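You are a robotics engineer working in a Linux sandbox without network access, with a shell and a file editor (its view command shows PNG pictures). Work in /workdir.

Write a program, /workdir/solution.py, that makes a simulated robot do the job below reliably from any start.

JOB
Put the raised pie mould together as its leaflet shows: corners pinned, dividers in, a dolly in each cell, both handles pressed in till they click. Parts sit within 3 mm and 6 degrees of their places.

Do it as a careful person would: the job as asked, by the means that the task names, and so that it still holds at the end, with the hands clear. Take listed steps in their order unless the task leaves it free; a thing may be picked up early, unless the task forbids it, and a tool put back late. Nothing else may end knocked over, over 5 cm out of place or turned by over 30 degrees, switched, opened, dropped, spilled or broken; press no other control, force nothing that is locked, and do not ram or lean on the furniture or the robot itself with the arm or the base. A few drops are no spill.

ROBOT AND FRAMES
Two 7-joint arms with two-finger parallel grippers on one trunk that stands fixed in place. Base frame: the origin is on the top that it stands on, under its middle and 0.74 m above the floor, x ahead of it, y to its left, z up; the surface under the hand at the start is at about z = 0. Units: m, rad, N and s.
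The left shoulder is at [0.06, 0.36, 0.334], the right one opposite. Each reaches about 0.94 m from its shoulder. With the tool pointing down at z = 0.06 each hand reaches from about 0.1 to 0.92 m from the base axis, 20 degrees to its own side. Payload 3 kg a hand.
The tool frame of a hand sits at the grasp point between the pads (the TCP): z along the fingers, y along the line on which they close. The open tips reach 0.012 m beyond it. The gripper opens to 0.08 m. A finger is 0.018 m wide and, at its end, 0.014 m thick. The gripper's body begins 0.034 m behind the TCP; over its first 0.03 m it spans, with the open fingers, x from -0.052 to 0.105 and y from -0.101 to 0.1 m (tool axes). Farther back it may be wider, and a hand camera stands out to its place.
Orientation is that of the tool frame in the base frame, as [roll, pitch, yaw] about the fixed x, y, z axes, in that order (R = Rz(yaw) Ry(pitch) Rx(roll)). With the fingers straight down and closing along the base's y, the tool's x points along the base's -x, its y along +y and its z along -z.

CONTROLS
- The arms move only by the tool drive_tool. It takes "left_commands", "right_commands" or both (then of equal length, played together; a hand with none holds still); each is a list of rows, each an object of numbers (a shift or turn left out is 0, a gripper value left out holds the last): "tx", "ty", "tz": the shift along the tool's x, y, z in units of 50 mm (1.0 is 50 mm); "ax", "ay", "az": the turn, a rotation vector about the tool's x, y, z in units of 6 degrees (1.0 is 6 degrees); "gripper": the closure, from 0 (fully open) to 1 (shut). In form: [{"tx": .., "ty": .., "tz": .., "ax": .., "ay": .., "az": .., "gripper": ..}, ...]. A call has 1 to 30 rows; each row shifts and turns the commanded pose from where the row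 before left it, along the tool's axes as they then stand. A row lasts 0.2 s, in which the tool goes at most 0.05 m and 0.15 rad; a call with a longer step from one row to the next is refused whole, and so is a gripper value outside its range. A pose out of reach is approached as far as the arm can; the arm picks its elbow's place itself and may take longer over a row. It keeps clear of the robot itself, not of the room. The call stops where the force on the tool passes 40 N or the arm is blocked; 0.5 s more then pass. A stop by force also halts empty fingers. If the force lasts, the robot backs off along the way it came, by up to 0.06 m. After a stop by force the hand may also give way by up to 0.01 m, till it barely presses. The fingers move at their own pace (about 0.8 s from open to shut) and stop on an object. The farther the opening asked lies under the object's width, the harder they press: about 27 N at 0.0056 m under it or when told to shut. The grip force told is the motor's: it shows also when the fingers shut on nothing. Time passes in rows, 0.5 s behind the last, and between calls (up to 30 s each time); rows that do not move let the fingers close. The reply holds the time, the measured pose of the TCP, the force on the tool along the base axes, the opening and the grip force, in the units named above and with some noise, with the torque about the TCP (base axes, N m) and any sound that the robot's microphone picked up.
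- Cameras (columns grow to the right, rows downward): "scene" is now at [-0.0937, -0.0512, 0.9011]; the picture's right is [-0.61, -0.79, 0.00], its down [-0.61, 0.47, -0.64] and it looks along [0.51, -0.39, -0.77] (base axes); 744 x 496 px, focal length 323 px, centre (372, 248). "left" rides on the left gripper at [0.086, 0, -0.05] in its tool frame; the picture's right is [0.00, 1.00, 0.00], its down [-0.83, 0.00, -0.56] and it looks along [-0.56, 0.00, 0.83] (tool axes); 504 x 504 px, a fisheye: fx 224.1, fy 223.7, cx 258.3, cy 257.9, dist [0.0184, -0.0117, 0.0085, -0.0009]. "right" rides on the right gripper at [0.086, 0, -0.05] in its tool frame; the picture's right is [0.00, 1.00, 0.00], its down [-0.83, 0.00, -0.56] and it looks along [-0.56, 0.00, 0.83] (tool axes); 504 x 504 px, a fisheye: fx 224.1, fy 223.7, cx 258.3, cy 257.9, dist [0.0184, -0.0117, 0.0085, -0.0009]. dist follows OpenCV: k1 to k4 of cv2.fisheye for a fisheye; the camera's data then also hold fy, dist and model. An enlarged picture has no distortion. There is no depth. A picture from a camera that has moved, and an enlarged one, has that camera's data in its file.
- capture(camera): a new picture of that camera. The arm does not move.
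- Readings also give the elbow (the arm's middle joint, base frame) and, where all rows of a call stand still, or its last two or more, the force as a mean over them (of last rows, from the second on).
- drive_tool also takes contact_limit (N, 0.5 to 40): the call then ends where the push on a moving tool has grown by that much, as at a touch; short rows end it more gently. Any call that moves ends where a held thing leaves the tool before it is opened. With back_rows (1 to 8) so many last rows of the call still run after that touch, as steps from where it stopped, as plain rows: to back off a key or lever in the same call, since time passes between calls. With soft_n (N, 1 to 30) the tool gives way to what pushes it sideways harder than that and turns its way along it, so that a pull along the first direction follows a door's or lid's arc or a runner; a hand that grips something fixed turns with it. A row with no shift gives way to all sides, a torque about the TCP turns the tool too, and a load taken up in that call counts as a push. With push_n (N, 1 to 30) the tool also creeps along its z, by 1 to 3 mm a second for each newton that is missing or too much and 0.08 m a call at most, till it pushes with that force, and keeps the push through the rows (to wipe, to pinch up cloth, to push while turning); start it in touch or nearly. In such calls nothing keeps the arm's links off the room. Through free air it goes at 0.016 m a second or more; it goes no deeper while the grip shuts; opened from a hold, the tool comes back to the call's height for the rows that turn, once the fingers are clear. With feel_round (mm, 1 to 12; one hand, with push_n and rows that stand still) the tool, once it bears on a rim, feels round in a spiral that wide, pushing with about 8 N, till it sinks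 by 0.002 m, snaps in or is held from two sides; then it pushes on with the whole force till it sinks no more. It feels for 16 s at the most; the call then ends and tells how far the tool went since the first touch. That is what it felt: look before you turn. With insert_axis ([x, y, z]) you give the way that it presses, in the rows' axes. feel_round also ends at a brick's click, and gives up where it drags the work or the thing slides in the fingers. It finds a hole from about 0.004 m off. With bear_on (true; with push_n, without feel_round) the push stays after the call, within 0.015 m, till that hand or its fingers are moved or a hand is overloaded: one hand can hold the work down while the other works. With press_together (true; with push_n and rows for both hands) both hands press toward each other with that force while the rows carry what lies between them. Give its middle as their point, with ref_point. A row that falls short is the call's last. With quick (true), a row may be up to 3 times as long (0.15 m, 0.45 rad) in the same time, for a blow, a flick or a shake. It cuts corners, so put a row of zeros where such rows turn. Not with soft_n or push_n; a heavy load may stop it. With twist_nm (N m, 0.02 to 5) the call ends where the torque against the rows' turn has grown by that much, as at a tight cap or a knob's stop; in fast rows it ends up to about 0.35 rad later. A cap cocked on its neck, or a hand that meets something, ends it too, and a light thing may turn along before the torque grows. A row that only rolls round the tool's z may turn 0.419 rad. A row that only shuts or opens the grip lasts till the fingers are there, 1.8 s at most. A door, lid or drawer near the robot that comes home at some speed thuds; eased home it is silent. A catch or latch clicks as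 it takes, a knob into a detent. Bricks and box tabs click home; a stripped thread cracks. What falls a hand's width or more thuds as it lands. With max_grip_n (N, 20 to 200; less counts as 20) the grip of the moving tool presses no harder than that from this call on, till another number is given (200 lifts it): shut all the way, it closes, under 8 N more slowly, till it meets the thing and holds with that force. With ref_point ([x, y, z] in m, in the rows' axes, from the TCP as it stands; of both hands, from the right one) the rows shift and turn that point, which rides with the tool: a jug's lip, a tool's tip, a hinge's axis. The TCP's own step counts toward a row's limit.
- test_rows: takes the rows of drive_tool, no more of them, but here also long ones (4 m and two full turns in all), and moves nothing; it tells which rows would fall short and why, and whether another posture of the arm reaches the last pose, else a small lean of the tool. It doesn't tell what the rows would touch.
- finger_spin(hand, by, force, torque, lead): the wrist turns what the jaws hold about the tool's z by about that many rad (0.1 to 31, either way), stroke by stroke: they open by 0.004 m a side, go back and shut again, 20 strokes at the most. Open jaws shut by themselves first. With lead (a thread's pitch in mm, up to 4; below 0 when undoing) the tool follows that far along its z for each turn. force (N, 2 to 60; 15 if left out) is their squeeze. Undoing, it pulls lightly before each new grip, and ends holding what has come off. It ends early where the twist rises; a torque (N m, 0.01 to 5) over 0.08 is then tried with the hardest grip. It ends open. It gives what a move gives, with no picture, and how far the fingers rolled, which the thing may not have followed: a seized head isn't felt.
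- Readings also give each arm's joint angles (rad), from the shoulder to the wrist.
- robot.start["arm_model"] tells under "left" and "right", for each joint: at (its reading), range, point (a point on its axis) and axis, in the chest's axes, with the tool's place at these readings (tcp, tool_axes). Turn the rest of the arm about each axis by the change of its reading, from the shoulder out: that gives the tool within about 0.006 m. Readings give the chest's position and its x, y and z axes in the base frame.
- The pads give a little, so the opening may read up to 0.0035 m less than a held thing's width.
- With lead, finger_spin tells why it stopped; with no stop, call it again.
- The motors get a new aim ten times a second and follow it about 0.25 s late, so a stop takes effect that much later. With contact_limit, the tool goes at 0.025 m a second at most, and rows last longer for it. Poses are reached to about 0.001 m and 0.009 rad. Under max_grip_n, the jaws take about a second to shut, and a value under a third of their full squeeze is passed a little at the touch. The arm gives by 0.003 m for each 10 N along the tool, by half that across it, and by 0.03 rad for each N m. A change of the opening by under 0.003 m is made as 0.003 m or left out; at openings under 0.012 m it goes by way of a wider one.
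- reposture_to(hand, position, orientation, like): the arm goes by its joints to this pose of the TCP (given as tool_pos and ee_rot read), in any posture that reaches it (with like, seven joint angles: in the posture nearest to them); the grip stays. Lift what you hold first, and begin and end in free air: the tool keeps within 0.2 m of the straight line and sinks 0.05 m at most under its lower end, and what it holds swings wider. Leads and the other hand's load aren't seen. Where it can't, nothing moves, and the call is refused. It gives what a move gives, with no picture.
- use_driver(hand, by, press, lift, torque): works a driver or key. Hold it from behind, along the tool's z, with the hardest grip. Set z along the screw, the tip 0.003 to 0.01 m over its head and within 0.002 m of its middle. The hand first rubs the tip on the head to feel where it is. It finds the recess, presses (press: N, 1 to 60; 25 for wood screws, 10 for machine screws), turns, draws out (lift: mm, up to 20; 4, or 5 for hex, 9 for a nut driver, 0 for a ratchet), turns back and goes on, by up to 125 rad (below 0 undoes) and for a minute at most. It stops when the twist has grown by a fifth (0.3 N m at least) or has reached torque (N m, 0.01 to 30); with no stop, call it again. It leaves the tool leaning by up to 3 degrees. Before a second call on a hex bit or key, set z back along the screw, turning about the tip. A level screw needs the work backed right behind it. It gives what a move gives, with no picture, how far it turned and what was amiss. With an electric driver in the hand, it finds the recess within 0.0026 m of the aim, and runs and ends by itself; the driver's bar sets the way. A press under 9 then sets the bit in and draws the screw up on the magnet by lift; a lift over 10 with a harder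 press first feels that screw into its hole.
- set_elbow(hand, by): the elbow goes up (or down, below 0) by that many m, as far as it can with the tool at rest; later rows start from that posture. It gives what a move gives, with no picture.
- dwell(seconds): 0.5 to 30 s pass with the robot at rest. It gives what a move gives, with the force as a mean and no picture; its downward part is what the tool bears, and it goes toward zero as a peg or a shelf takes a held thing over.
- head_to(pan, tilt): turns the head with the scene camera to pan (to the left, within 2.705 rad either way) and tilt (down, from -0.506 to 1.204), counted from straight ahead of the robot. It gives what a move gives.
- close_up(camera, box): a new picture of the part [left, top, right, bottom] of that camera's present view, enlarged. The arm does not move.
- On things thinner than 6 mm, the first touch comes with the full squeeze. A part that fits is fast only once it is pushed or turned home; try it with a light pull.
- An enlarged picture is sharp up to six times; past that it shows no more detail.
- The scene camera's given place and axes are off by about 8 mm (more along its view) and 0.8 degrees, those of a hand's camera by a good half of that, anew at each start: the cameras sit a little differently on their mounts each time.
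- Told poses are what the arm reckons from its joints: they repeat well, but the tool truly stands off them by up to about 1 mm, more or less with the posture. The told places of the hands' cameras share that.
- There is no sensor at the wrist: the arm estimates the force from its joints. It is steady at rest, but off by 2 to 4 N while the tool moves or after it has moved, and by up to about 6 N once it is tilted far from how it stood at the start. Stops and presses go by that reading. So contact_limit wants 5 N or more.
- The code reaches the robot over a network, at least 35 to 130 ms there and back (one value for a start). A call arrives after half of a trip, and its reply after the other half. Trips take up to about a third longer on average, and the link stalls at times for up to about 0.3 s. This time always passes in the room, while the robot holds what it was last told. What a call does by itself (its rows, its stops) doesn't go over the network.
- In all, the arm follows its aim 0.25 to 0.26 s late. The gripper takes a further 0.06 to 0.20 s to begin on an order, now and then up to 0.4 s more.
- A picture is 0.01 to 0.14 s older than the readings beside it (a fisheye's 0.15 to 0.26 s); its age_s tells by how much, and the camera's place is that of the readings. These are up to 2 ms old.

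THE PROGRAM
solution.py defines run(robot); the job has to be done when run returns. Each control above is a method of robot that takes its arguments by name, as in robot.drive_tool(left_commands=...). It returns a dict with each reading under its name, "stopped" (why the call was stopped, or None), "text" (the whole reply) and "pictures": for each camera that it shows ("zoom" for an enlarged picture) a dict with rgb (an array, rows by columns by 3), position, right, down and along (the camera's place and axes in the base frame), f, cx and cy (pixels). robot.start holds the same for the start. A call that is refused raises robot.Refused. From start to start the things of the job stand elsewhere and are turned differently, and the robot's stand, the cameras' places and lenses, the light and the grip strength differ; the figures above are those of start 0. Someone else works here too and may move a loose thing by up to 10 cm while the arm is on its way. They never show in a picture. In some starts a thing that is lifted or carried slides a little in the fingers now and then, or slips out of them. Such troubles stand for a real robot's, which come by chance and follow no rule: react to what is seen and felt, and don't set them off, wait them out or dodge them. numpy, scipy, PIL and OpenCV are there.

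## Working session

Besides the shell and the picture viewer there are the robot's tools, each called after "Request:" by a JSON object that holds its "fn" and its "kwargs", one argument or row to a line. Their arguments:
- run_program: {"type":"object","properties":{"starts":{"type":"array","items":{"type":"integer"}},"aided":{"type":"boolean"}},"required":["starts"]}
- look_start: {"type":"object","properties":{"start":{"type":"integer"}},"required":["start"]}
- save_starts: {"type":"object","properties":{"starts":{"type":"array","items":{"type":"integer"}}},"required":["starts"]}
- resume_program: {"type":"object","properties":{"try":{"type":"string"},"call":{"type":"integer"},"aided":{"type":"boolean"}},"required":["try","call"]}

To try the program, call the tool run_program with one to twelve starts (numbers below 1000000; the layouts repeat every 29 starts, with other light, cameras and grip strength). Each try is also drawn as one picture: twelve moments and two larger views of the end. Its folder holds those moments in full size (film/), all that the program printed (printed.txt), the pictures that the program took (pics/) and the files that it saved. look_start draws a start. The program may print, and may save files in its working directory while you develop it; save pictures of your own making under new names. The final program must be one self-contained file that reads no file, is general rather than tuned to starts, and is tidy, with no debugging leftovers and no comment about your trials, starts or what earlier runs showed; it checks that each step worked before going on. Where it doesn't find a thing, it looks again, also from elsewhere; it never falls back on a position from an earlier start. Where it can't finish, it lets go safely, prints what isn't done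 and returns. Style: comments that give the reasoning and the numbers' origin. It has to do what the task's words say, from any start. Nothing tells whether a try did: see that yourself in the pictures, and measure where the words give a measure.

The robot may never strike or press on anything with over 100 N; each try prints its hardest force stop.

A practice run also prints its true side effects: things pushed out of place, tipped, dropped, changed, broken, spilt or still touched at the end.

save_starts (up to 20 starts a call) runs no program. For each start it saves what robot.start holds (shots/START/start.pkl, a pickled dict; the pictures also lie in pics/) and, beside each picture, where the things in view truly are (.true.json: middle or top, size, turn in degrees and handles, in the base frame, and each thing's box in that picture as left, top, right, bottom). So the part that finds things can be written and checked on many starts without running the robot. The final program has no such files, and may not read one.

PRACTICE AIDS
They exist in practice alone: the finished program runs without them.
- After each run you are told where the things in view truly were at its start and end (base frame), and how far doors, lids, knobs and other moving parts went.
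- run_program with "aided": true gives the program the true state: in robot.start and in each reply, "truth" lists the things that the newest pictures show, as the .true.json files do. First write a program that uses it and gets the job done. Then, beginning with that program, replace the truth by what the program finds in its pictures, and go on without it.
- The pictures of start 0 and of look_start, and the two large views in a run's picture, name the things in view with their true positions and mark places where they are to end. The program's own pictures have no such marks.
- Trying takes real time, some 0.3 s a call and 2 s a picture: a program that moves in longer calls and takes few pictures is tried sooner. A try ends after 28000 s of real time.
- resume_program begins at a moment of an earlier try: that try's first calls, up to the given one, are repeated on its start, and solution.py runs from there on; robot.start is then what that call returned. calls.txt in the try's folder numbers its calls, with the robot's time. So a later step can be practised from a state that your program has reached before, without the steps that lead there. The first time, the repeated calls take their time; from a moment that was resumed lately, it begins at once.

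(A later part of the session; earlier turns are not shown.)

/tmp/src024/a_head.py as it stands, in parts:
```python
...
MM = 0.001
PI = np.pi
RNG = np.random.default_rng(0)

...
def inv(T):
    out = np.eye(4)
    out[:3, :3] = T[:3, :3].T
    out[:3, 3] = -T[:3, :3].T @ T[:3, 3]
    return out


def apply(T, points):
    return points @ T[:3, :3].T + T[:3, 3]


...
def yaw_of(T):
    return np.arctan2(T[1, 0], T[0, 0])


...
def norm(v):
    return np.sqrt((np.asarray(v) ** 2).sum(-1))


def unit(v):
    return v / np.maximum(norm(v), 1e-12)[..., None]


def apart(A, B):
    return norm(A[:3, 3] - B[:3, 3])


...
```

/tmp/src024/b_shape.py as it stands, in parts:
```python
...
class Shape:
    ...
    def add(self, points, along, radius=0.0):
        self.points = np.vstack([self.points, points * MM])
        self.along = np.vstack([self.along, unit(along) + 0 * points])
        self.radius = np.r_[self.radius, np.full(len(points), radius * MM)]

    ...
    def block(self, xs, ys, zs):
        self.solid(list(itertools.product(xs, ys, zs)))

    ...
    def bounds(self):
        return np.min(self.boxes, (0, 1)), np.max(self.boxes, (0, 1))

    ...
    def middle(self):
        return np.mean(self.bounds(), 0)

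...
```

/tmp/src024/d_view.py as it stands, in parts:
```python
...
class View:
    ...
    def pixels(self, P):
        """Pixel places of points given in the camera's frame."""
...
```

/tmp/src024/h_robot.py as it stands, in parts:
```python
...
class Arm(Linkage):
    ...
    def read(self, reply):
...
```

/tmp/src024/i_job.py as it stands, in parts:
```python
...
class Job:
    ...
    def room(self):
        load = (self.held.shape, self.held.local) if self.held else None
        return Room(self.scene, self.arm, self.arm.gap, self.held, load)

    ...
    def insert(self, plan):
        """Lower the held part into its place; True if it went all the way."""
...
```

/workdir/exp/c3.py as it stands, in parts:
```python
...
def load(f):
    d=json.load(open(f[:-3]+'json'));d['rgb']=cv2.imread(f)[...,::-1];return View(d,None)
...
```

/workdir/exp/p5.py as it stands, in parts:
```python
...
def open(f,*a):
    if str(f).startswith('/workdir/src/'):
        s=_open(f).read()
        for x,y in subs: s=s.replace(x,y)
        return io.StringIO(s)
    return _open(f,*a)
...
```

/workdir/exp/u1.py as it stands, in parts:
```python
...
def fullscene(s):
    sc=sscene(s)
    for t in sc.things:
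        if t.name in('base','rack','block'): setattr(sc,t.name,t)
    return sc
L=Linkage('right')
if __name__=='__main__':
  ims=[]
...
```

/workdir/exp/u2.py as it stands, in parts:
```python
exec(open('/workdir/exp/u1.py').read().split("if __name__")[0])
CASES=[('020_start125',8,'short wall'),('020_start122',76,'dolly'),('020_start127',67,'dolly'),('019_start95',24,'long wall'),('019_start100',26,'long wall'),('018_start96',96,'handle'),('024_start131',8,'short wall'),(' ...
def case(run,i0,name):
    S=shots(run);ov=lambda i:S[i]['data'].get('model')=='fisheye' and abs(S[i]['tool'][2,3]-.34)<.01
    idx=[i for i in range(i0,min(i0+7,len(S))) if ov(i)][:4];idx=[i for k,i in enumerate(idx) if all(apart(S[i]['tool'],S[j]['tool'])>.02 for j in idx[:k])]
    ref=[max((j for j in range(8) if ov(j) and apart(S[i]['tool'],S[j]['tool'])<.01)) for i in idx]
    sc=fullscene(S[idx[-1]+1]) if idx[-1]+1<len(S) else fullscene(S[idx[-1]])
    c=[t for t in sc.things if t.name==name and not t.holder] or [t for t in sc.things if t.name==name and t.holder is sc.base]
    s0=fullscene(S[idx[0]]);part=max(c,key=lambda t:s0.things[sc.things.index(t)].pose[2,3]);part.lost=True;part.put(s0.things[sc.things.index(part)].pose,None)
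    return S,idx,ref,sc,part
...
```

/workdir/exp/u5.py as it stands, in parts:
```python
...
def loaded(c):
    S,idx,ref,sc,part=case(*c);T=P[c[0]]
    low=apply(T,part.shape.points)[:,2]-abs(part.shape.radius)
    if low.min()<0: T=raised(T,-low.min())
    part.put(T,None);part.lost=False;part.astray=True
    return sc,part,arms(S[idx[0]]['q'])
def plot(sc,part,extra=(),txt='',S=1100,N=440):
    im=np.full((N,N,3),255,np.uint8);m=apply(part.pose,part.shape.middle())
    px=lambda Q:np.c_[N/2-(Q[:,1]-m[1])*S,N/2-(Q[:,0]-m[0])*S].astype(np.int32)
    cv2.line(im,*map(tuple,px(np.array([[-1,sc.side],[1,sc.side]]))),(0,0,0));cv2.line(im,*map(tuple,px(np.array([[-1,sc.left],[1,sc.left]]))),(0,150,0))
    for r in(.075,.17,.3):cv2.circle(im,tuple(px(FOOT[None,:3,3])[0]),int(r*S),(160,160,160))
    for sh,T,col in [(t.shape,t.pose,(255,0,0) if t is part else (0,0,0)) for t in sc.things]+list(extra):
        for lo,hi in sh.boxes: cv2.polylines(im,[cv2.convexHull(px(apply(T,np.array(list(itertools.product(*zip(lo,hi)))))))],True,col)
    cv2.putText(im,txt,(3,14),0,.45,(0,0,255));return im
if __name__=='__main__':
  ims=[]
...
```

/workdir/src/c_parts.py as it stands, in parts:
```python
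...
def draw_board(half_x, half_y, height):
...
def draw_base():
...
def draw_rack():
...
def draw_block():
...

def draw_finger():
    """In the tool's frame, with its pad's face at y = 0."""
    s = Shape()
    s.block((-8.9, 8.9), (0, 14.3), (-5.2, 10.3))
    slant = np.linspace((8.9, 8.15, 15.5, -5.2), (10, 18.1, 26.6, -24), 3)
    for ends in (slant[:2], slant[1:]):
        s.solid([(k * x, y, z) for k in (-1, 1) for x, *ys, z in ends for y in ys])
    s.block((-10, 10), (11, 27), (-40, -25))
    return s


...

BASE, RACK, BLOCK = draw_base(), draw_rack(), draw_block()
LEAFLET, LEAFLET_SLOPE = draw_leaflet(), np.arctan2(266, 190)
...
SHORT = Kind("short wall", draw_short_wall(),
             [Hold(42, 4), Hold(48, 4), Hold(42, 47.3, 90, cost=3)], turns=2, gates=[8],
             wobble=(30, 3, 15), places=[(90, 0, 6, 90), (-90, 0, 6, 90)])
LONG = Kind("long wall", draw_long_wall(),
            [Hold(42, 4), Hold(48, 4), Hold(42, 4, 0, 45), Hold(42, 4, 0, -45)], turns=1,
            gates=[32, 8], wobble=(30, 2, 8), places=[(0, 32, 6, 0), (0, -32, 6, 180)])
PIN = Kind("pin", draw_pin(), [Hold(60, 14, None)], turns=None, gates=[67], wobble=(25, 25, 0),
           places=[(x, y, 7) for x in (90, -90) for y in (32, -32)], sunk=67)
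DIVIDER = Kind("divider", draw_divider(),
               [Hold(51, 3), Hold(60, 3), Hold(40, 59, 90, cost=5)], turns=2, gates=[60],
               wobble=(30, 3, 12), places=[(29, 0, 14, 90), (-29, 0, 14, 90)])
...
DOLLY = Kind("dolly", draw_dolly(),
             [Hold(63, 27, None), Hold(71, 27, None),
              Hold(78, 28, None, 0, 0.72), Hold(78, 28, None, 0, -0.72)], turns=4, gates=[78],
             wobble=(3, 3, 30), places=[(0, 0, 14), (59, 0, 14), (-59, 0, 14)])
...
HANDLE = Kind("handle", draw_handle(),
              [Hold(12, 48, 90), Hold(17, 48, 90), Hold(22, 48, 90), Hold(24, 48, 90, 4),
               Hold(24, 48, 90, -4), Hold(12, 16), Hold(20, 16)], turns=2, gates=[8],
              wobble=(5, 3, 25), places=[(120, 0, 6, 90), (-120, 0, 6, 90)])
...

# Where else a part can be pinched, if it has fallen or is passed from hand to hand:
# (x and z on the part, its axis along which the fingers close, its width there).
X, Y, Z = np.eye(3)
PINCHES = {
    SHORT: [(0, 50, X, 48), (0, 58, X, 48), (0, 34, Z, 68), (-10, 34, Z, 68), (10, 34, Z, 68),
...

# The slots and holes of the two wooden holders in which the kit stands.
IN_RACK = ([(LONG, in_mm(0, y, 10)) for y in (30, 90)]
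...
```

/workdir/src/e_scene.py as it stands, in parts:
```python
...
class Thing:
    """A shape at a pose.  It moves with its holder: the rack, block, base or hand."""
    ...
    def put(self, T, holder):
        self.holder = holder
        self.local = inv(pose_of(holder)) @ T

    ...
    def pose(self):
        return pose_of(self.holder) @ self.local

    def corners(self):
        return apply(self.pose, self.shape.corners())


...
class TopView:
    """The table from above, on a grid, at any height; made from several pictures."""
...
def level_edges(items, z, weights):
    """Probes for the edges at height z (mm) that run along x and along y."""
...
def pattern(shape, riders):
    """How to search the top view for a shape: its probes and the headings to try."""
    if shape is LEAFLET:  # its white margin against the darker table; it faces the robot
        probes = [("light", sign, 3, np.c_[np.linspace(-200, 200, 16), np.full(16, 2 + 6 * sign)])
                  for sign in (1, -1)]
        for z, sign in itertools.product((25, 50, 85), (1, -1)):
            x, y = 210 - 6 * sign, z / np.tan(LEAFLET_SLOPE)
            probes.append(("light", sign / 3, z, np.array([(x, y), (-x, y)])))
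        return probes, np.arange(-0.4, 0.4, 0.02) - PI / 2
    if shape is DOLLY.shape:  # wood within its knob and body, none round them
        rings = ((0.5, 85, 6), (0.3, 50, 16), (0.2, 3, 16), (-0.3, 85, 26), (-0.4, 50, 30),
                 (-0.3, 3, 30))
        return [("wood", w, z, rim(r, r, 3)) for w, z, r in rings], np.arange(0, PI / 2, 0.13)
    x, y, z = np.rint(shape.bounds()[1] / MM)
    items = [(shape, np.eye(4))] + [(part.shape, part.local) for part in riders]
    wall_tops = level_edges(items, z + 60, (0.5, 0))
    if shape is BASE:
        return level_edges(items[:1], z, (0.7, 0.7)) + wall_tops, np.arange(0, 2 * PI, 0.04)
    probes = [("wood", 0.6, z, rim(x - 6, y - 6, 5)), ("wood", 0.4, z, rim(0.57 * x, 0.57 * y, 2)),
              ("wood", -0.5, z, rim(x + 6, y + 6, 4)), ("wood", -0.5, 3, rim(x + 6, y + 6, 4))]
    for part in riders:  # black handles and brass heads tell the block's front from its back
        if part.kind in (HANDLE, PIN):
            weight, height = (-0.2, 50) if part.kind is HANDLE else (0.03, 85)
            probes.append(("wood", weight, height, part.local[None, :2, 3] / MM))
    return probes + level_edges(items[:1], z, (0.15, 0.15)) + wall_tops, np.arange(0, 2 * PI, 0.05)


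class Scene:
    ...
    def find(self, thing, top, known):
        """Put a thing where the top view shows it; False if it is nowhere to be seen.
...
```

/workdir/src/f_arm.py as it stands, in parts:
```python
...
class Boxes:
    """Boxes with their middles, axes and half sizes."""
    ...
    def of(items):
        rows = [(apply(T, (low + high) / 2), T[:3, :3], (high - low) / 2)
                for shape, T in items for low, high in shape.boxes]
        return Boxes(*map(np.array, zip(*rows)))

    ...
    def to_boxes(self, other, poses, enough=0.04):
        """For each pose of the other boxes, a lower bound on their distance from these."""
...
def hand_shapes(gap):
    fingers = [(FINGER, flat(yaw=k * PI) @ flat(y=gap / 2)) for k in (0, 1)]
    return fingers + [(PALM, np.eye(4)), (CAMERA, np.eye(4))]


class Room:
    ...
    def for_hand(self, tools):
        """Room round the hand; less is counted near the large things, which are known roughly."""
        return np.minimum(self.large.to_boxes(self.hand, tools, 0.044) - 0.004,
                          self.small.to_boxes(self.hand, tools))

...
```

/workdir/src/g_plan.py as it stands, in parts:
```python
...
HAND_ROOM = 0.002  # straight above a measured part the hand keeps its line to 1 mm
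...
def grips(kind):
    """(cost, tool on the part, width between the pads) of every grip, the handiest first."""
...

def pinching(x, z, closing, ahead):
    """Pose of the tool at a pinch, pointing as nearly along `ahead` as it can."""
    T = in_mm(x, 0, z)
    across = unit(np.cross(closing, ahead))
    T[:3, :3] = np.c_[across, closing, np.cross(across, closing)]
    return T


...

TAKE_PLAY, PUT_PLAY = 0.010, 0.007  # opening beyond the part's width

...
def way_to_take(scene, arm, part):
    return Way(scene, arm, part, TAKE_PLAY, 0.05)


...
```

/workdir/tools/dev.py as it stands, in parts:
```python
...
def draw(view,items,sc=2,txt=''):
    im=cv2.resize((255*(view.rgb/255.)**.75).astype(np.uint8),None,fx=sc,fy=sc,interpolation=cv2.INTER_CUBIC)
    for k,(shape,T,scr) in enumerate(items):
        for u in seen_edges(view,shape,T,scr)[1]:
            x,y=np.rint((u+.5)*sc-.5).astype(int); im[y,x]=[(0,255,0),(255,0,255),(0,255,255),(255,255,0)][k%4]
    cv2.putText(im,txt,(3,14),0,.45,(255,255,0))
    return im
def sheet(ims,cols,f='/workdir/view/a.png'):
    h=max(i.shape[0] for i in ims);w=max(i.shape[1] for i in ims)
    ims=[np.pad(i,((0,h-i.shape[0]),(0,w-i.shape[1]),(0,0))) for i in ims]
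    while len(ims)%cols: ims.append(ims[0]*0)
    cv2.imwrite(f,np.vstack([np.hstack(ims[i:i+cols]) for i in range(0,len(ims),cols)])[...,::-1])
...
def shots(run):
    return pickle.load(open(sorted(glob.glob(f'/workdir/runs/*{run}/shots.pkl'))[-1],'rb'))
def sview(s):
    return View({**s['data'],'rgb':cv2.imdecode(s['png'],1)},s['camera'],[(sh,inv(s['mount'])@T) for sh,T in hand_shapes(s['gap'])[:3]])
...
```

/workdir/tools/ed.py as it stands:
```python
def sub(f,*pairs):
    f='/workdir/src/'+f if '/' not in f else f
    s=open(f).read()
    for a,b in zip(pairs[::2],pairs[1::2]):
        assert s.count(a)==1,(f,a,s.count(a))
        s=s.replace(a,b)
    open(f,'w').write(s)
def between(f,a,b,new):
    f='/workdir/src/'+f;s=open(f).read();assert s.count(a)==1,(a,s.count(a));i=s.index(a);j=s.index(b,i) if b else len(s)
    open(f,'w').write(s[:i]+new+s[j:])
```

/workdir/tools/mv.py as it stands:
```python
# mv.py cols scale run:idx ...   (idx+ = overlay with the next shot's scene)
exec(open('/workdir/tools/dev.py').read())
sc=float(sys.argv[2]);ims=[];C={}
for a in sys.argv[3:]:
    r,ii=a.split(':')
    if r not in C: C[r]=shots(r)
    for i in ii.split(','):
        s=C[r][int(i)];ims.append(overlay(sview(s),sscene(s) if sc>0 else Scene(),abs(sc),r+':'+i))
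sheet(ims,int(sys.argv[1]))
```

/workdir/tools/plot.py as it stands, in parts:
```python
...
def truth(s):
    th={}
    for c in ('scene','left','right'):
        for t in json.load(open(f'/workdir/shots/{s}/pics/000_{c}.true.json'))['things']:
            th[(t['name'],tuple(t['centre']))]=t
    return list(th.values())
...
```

View /workdir/view/a.png

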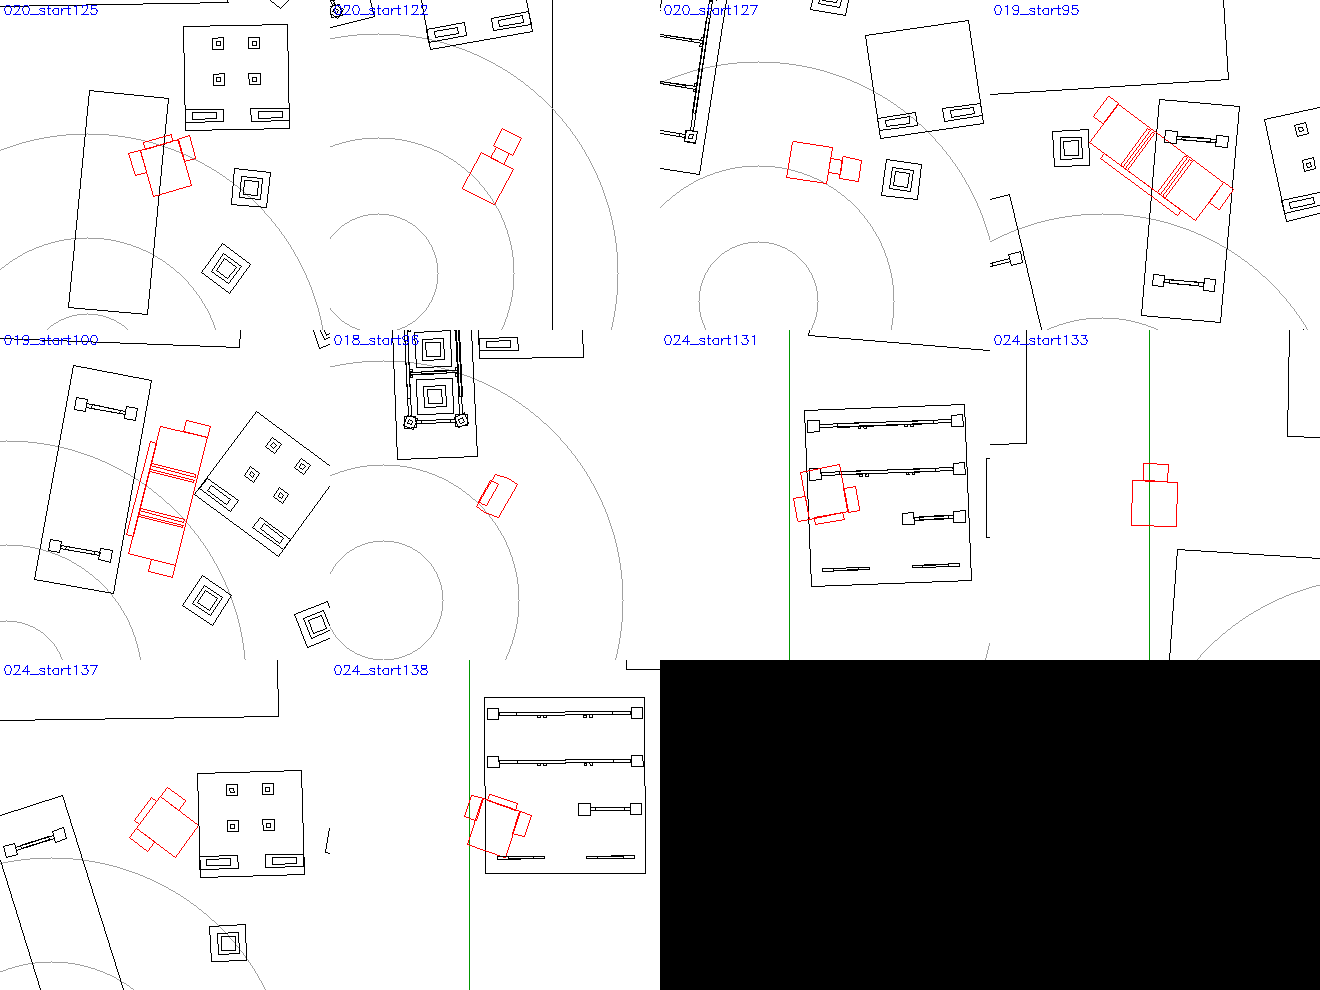

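```bash
cd /workdir && python - <<'EOF'
import sys;sys.path.insert(0,'tools')
from plot import truth
import collections
print(collections.Counter(t['name'] for s in range(29) for t in truth(s)))
for t in truth(17):
    if 'mould' not in t['name'] and t['name'] not in('corner pin','pie dolly','copper divider'): print(t['name'],t['centre'],t.get('size'),t['foot_top_z'],t['yaw'])
EOF
python tools/mv.py 3 -1 024_start133:62,63,64,66,67 024_start138:11
```

```text
Counter({'corner pin': 116, 'pie dolly': 84, 'long mould wall': 58, 'short mould wall': 58, 'copper divider': 58, 'mould handle': 58, 'mould base': 29, 'pie mould leaflet': 2, 'pin block': 1})
```

View /workdir/view/a.png

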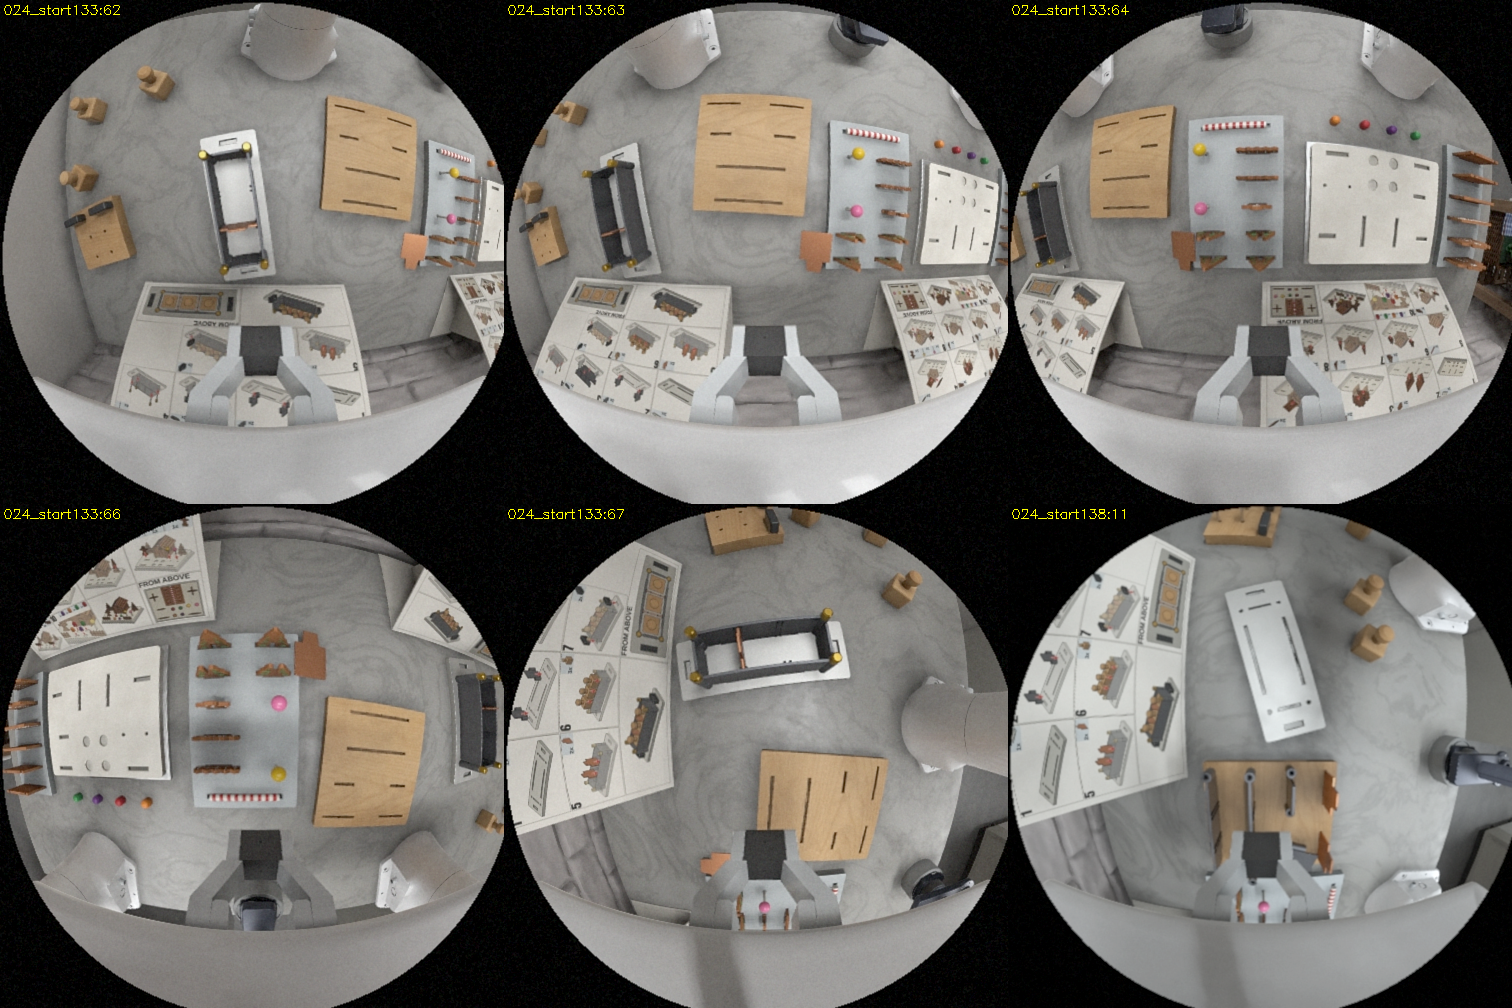

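```bash
cd /workdir && cat > exp/u6.py <<'EOF'
exec(open('/workdir/tools/dev.py').read())
from scipy.optimize import least_squares
S=shots('024_start133');V={i:sview(S[i]) for i in(62,63,64,66,67)}
def tri(**k):
    r=least_squares(lambda P:np.concatenate([V[int(n[1:])].pixels(apply(inv(V[int(n[1:])].camera),P))-uv for n,uv in k.items()]),[.3,0,0]);return (r.x*1000).round(),abs(r.fun).max().round(1)
print('yellow',tri(v62=(454,173),v63=(858-504,154),v64=(1200-1008,149),v66=(278,773-504)))
print('pink',tri(v62=(452,218),v63=(856-504,211),v64=(1201-1008,209),v66=(279,703-504)))
print('c1',tri(v63=(830-504,121),v64=(1191-1008,119),v66=(296,806-504)))
print('c2',tri(v63=(908-504,132),v64=(1280-1008,115),v66=(194,806-504)))
print('c3',tri(v63=(909-504,267),v64=(1283-1008,267),v66=(191,634-504)))
ims=[cv2.resize(V[i].rgb[y:y+190,x:x+125],None,fx=4,fy=4,interpolation=cv2.INTER_CUBIC) for i,x,y in((63,300,100),(64,165,100),(66,185,115))]
sheet(ims,3)
EOF
python exp/u6.py
```

```text
yellow (array([283., -26.,  61.]), np.float64(1.1))
pink (array([379., -26.,  63.]), np.float64(0.9))
c1 (array([214., -60.,  13.]), np.float64(1.7))
c2 (array([216., 105.,  24.]), np.float64(1.6))
c3 (array([482., 103.,  53.]), np.float64(4.4))
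```

View /workdir/view/a.png

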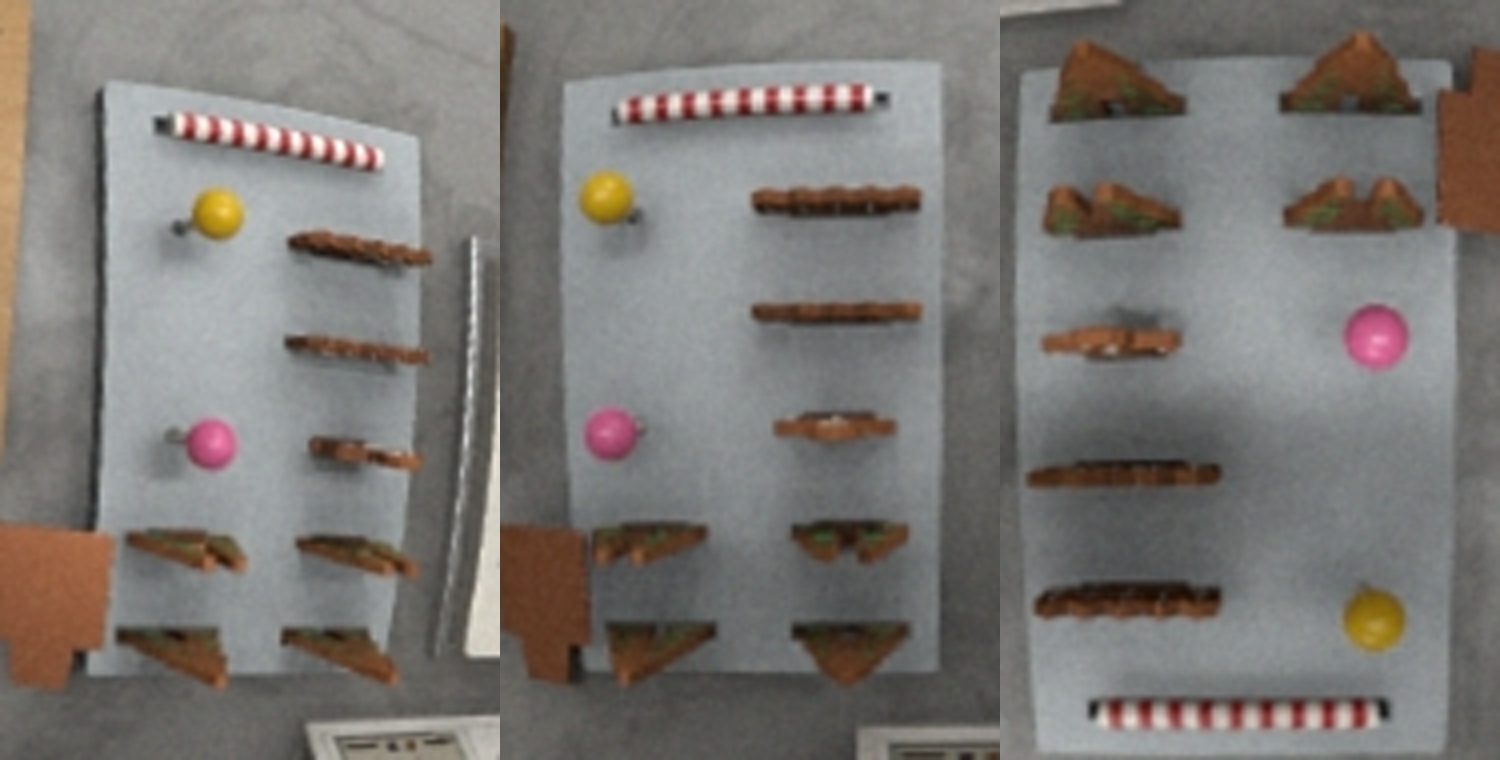

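```bash
cd /workdir && cat >> exp/u6.py <<'EOF'
def t3(a,b,c):
    k={}
    for n,p,o,x0 in(('v63',a,(300,100),0),('v64',b,(165,100),500),('v66',c,(185,115),1000)):
        if p: k[n]=np.array([(p[0]-x0)/4-.5+o[0],p[1]/4-.5+o[1]])
    return tri(**k)
for n,p in dict(c1=((106,82),(564,81),(1446,752)),c2=((418,138),(941,62),(1037,752)),c3=(None,(939,669),(1022,72)),c4=((87,674),None,(1451,61)),tipA=((224,686),(627,686),(1362,33)),tipB=((397,682),(847,686),(1084,40)),baseA1=((117,632),(608,627),(1421,112)),baseA2=((216,631),(715,625),(1281,108)),half=((244,570),(600,561),(1388,179)),hb=((127,538),None,(1423,226)),cane=((172,126),(617,112),(1381,714)),cane2=((383,159),(874,98),(1098,714)),fence=((430,355),(921,310),(1028,476))).items(): print(n,t3(*p))
EOF
python exp/u6.py | tail -13
```

```text
c1 (array([215., -61.,  18.]), np.float64(0.8))
c2 (array([215., 108.,  19.]), np.float64(0.5))
c3 (array([495., 110.,  13.]), np.float64(1.0))
c4 (array([494., -61.,  19.]), np.float64(0.4))
tipA (array([476., -20.,  85.]), np.float64(0.5))
tipB (array([475.,  68.,  87.]), np.float64(0.8))
baseA1 (array([472., -48.,  18.]), np.float64(0.5))
baseA2 (array([472.,   5.,  17.]), np.float64(0.9))
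half (array([423., -25.,  98.]), np.float64(1.6))
hb (array([425., -48.,  22.]), np.float64(0.4))
cane (array([236., -33.,  27.]), np.float64(0.6))
cane2 (array([235.,  79.,  27.]), np.float64(0.8))
fence (array([330.,  98.,  42.]), np.float64(1.3))
```

```bash
cd /workdir && cat > /tmp/e.py <<'EOF'
exec(open('/workdir/tools/ed.py').read())
sub('c_parts.py','''def draw_finger():''','''def draw_tray():
    """The other kit's tray beside the rack, with boxes round the sweets that stand in it."""
    s = draw_board(140, 85, 18)
    s.block((-127, -113), (-64, 64), (18, 34))
    s.block((-78, 30), (-2, 77), (18, 80))
    for lolly, tree in (-72, 69), (24, 119):
        s.block((lolly - 11, lolly + 11), (-61, -39), (18, 74))
        s.block((tree - 5, tree + 5), (-73, 73), (18, 50))
        s.block((tree - 5, tree + 5), (-63, 63), (50, 98))
    return s


def draw_finger():''','BASE, RACK, BLOCK = draw_base(), draw_rack(), draw_block()','BASE, RACK, BLOCK, TRAY = draw_base(), draw_rack(), draw_block(), draw_tray()')
sub('e_scene.py','''    x, y, z = np.rint(shape.bounds()[1] / MM)
''','''    if shape is TRAY:  # it lies square to the table
        return level_edges([(shape, np.eye(4))], 18, (0.7, 0.7)), np.arange(-0.3, 0.3, 0.02)
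    x, y, z = np.rint(shape.bounds()[1] / MM)
''')
EOF
python /tmp/e.py; cat > exp/u7.py <<'EOF'
exec(open('/workdir/exp/u1.py').read().split("if __name__")[0])
import os
seen=set();ims=[];log=[];note=lambda *a:log.append(a)
for d in sorted(glob.glob('/workdir/runs/0[12]*/shots.pkl'))[::-1]:
    run=d.split('/')[-2];n=int(run.split('start')[1])
    if run[:3] in('021','022','023') or n%29 in seen: continue
    S=shots(run);idx=[i for i in range(8) if S[i]['data'].get('model')=='fisheye' and abs(S[i]['tool'][2,3]-.34)<.01][-4:];seen.add(n%29)
    sc=fullscene(S[9]);V=[sview(S[i]) for i in idx];t=Thing('tray',TRAY);sc.things.append(t);sc.left+=.15
    ok=sc.find(t,TopView(V),False);sc.left-=.15;print(run,ok,round(log[-1][2],2),t.pose[:2,3],round(yaw_of(t.pose),2),'gap %.0f'%((t.corners()[:,1].min()-sc.left+.02)*1000))
    v=min(V,key=lambda v:apart(v.camera,t.pose));u=v.pixels((inv(v.camera)@t.pose)[:3,3]).astype(int);ims.append(draw(v,[(TRAY,inv(v.camera)@t.pose,[])],1)[max(u[1]-100,0):u[1]+100,max(u[0]-70,0):u[0]+70])
sheet(ims,10)
EOF
OMP_NUM_THREADS=1 python exp/u7.py
```

```text
024_start139 True 1.65 [0.355 0.322] -0.01 gap 42
024_start138 True 1.62 [0.356 0.322] -0.0 gap 31
024_start137 True 1.77 [0.354 0.121] -0.0 gap 33
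024_start136 True 1.68 [0.352 0.222] -0.01 gap 38
024_start135 True 1.76 [0.356 0.122] -0.0 gap 107
024_start134 True 1.75 [0.354 0.123] -0.0 gap 21
024_start133 True 1.79 [0.354 0.023] 0.0 gap 33
024_start132 True 1.71 [0.353 0.022] -0.0 gap 56
024_start131 True 1.61 [0.351 0.322] -0.0 gap 79
024_start130 True 1.64 [0.355 0.323] 0.0 gap 22
024_start129 True 1.76 [0.351 0.021] 0.0 gap 16
024_start128 True 1.74 [0.356 0.021] -0.0 gap 39
020_start127 True 1.75 [0.354 0.22 ] -0.0 gap 30
020_start126 True 1.64 [0.354 0.224] -0.01 gap 35
020_start125 True 1.8 [0.358 0.171] -0.0 gap 52
020_start124 True 1.8 [0.355 0.122] -0.0 gap 85
020_start123 True 1.73 [0.354 0.172] -0.0 gap 84
020_start122 True 1.44 [0.356 0.319] -0.01 gap 34
020_start121 True 1.73 [0.355 0.322] -0.0 gap 64
020_start120 True 1.61 [0.352 0.323] -0.01 gap 45
020_start119 True 1.56 [0.356 0.32 ] 0.0 gap 68
020_start118 True 1.8 [0.354 0.121] -0.0 gap 66
020_start117 True 1.68 [0.353 0.223] -0.0 gap 63
020_start116 True 1.7 [0.357 0.02 ] -0.0 gap 51
019_start113 True 1.63 [0.356 0.321] -0.0 gap 24Traceback (most recent call last):
  File "/workdir/exp/u7.py", line 7, in <module>
    S=shots(run);idx=[i for i in range(8) if S[i]['data'].get('model')=='fisheye' and abs(S[i]['tool'][2,3]-.34)<.01][-4:];seen.add(n%29)
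                                             ~^^^
IndexError: list index out of range
```

View /workdir/view/a.png

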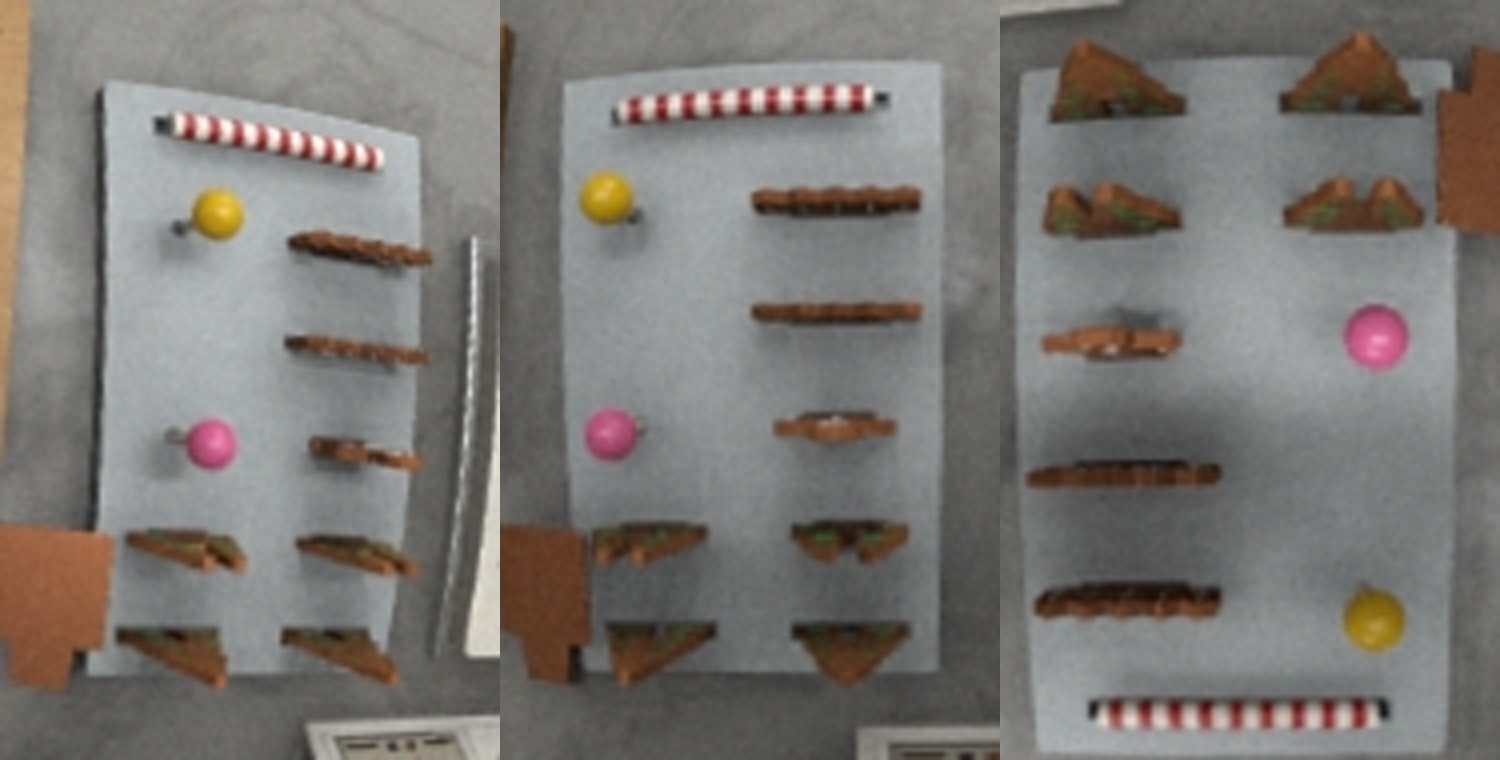

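```bash
cd /workdir && cat > /tmp/e.py <<'EOF'
exec(open('/workdir/tools/ed.py').read())
between('c_parts.py','# Where else a part can be pinched','# The slots and holes of the two','''# Where a part can be pinched once it has fallen, or when it is passed from hand to hand:
# (range of x, either side; range of z; its axis along which the fingers close; its width there).
PINCHES = {
    SHORT: [((0, 0), (48, 60), X, 48), ((0, 14), (34, 34), Z, 68), ((36, 38), (22, 22), Z, 28),
            ((0, 10), (50, 58), Y, 4), ((0, 8), (12, 18), Y, 4)],
    LONG: [((0, 54), (34, 34), Z, 68), ((72, 78), (38, 38), Z, 60), ((94, 96), (52, 53), Z, 31),
           ((0, 66), (50, 58), Y, 4), ((60, 70), (18, 24), Y, 4)],
    PIN: [((0, 0), (72, 77), Y, 14), ((0, 0), (16, 54), Y, 5)],
    DIVIDER: [((0, 0), (8, 50), X, 59), ((27, 30), (28, 28), Z, 56), ((0, 4), (60, 68), Y, 3),
              ((0, 18), (11, 45), Y, 3)],
    DOLLY: [((0, 0), (75, 79), Y, 27), ((0, 0), (75, 79), X, 27),
            ((0, 0), (12, 40), Y, 44), ((0, 0), (12, 40), X, 44)],
    HANDLE: [((0, 0), (16, 30), X, 48), ((0, 8), (19, 19), Z, 38), ((0, 15), (16, 30), Y, 16)],
}

''')
sub('a_head.py','RNG = np','X, Y, Z = np.eye(3)\nRNG = np')
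between('g_plan.py','def pinching','TAKE_PLAY, PUT_PLAY =','''def pinches(kind, ahead, lean, skew, count):
    """Random grips at a kind's PINCHES as rows like those of grips(), the firmest first.

    The tool points along `ahead` (part's frame), give or take `lean` about the line on which
    the fingers close; that line is off square by up to `skew`, which the pads set right.
    """
    part, rows = Boxes.of([(kind.shape, np.eye(4))]), []
    for xs, zs, axis, width in PINCHES[kind]:
        if abs(axis @ ahead) > 0.8:
            continue
        across, draw = unit(np.cross(axis, ahead)), functools.partial(RNG.uniform, size=count)
        points = np.c_[draw(*xs) * RNG.choice([-1, 1], count), np.zeros(count), draw(*zs)]
        thick = kind in (DOLLY, PIN)
        yaw, roll, tilt = skew * draw(-1, 1) ** 3, skew * thick * draw(-1, 1), draw(-lean, lean)
        turn = Rotation.from_euler("ZXZ", np.c_[yaw, roll, PI * RNG.integers(2, size=count)])
        R = np.c_[across, axis, np.cross(across, axis)] @ turn.as_matrix()
        # How far the fingertips go past the pinch: a thin part on the table leaves no room.
        depth = draw(-1, 10) if skew else np.full(count, 10)
        corner = 10.3 * abs(np.cos(tilt)) + 8.9 * abs(np.sin(tilt))
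        tools = np.tile(np.eye(4), (count, 1, 1))
        tools[:, :3, 3] = (points + (depth - corner)[:, None] * R[:, :, 2]) * MM
        tools[:, :3, :3] = R @ Rotation.from_rotvec(np.outer(tilt, Y)).as_matrix()
        span = 3 * np.ceil((width / np.cos(yaw) + 18 * abs(np.tan(yaw)) - width - 0.5) / 3) + width
        cost = (0.3 * (10 - depth) + 0.05 * norm(points - kind.shape.middle() / MM)
                + 8 * abs(yaw) + 3 * abs(roll) + abs(tilt) * bool(skew))
        # A leaning finger reaches a flat thing with its corner only: ask for 12 mm of pad.
        firm = (depth + 3 > 6 * abs(np.sin(2 * tilt))) & (span < 74)
        for gap in np.unique(span[firm]):
            chosen = np.flatnonzero(firm & (span == gap))
            free = part.to_boxes(Boxes.of(hand_shapes((gap + 10) * MM)), tools[chosen], 0.003)
            rows += [(cost[i], tools[i], gap * MM) for i in chosen[free > 0.002]]
    return sorted(rows, key=lambda row: row[0])


def stray_grips(taking, part):
    """Grips for a part that lies anyhow, of those for which the hand has room."""
    rows, found = pinches(part.kind, -part.pose[2, :3], 1.2, 0.45, 4000), []
    for width in {row[2] for row in rows}:
        some = [row for row in rows if row[2] == width]
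        free = taking.room(width).for_hand(part.pose @ np.array([row[1] for row in some]))
        found += itertools.compress(some, free > HAND_ROOM)
    return sorted(found, key=lambda row: row[0])


''')
EOF
python /tmp/e.py; cat > exp/u8.py <<'EOF'
exec(open('/workdir/exp/u5.py').read().split("\nif __name__")[0])
import os
TR=pickle.load(open('/tmp/tray.pkl','rb')) if os.path.exists('/tmp/tray.pkl') else {}
def full(c):
    sc,part,arm=loaded(c);t=Thing('tray',TRAY);sc.things.append(t)
    if c[0] not in TR:
        S,idx,ref,*_=case(*c);sc.left+=.15;sc.find(t,TopView([sview(S[i]) for i in ref]),False);TR[c[0]]=t.pose;pickle.dump(TR,open('/tmp/tray.pkl','wb'))
    t.put(TR[c[0]],None);sc.left=t.corners()[:,1].max()
    return sc,part,arm
if __name__=='__main__':
  ims=[]
  for c in CASES:
    sc,part,arm=full(c);t=time.time();w=way_to_take(sc,arm,part);G=stray_grips(w,part);t1=time.time()-t
    ok=[(i,g) for i,g in enumerate(G[:1500]) if len(w(part.pose@g[1],g[2])[0])]
    print(c[0],'hand',len(G),'arm',len(ok),[(i,round(g[0],1),g[2]) for i,g in ok[:1]],'%.0fs %.0fs'%(t1,time.time()-t))
    ims.append(plot(sc,part,[(s,part.pose@g[1]@T,(0,0,255)) for i,g in ok[:1] for s,T in hand_shapes(g[2]+.01)],txt=c[0],S=800,N=330))
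  sheet(ims,4)
EOF
OMP_NUM_THREADS=1 python exp/u8.py
```

```text
020_start125 hand 0 arm 0 [] 1s 1s
020_start122 hand 138 arm 0 [] 0s 1s
020_start127 hand 674 arm 10 [(424, np.float64(4.6), np.float64(0.03))] 0s 5s
019_start95 hand 142 arm 141 [(0, np.float64(3.7), np.float64(0.068))] 0s 5s
019_start100 hand 1 arm 0 [] 0s 0s
018_start96 hand 1732 arm 229 [(134, np.float64(1.1), np.float64(0.048))] 0s 14s
024_start131 hand 0 arm 0 [] 1s 1s
024_start133 hand 1 arm 1 [(0, np.float64(6.5), np.float64(0.062))] 0s 0s
024_start137 hand 31 arm 29 [(0, np.float64(4.5), np.float64(0.031))] 0s 2s
024_start138 hand 0 arm 0 [] 1s 1s
```

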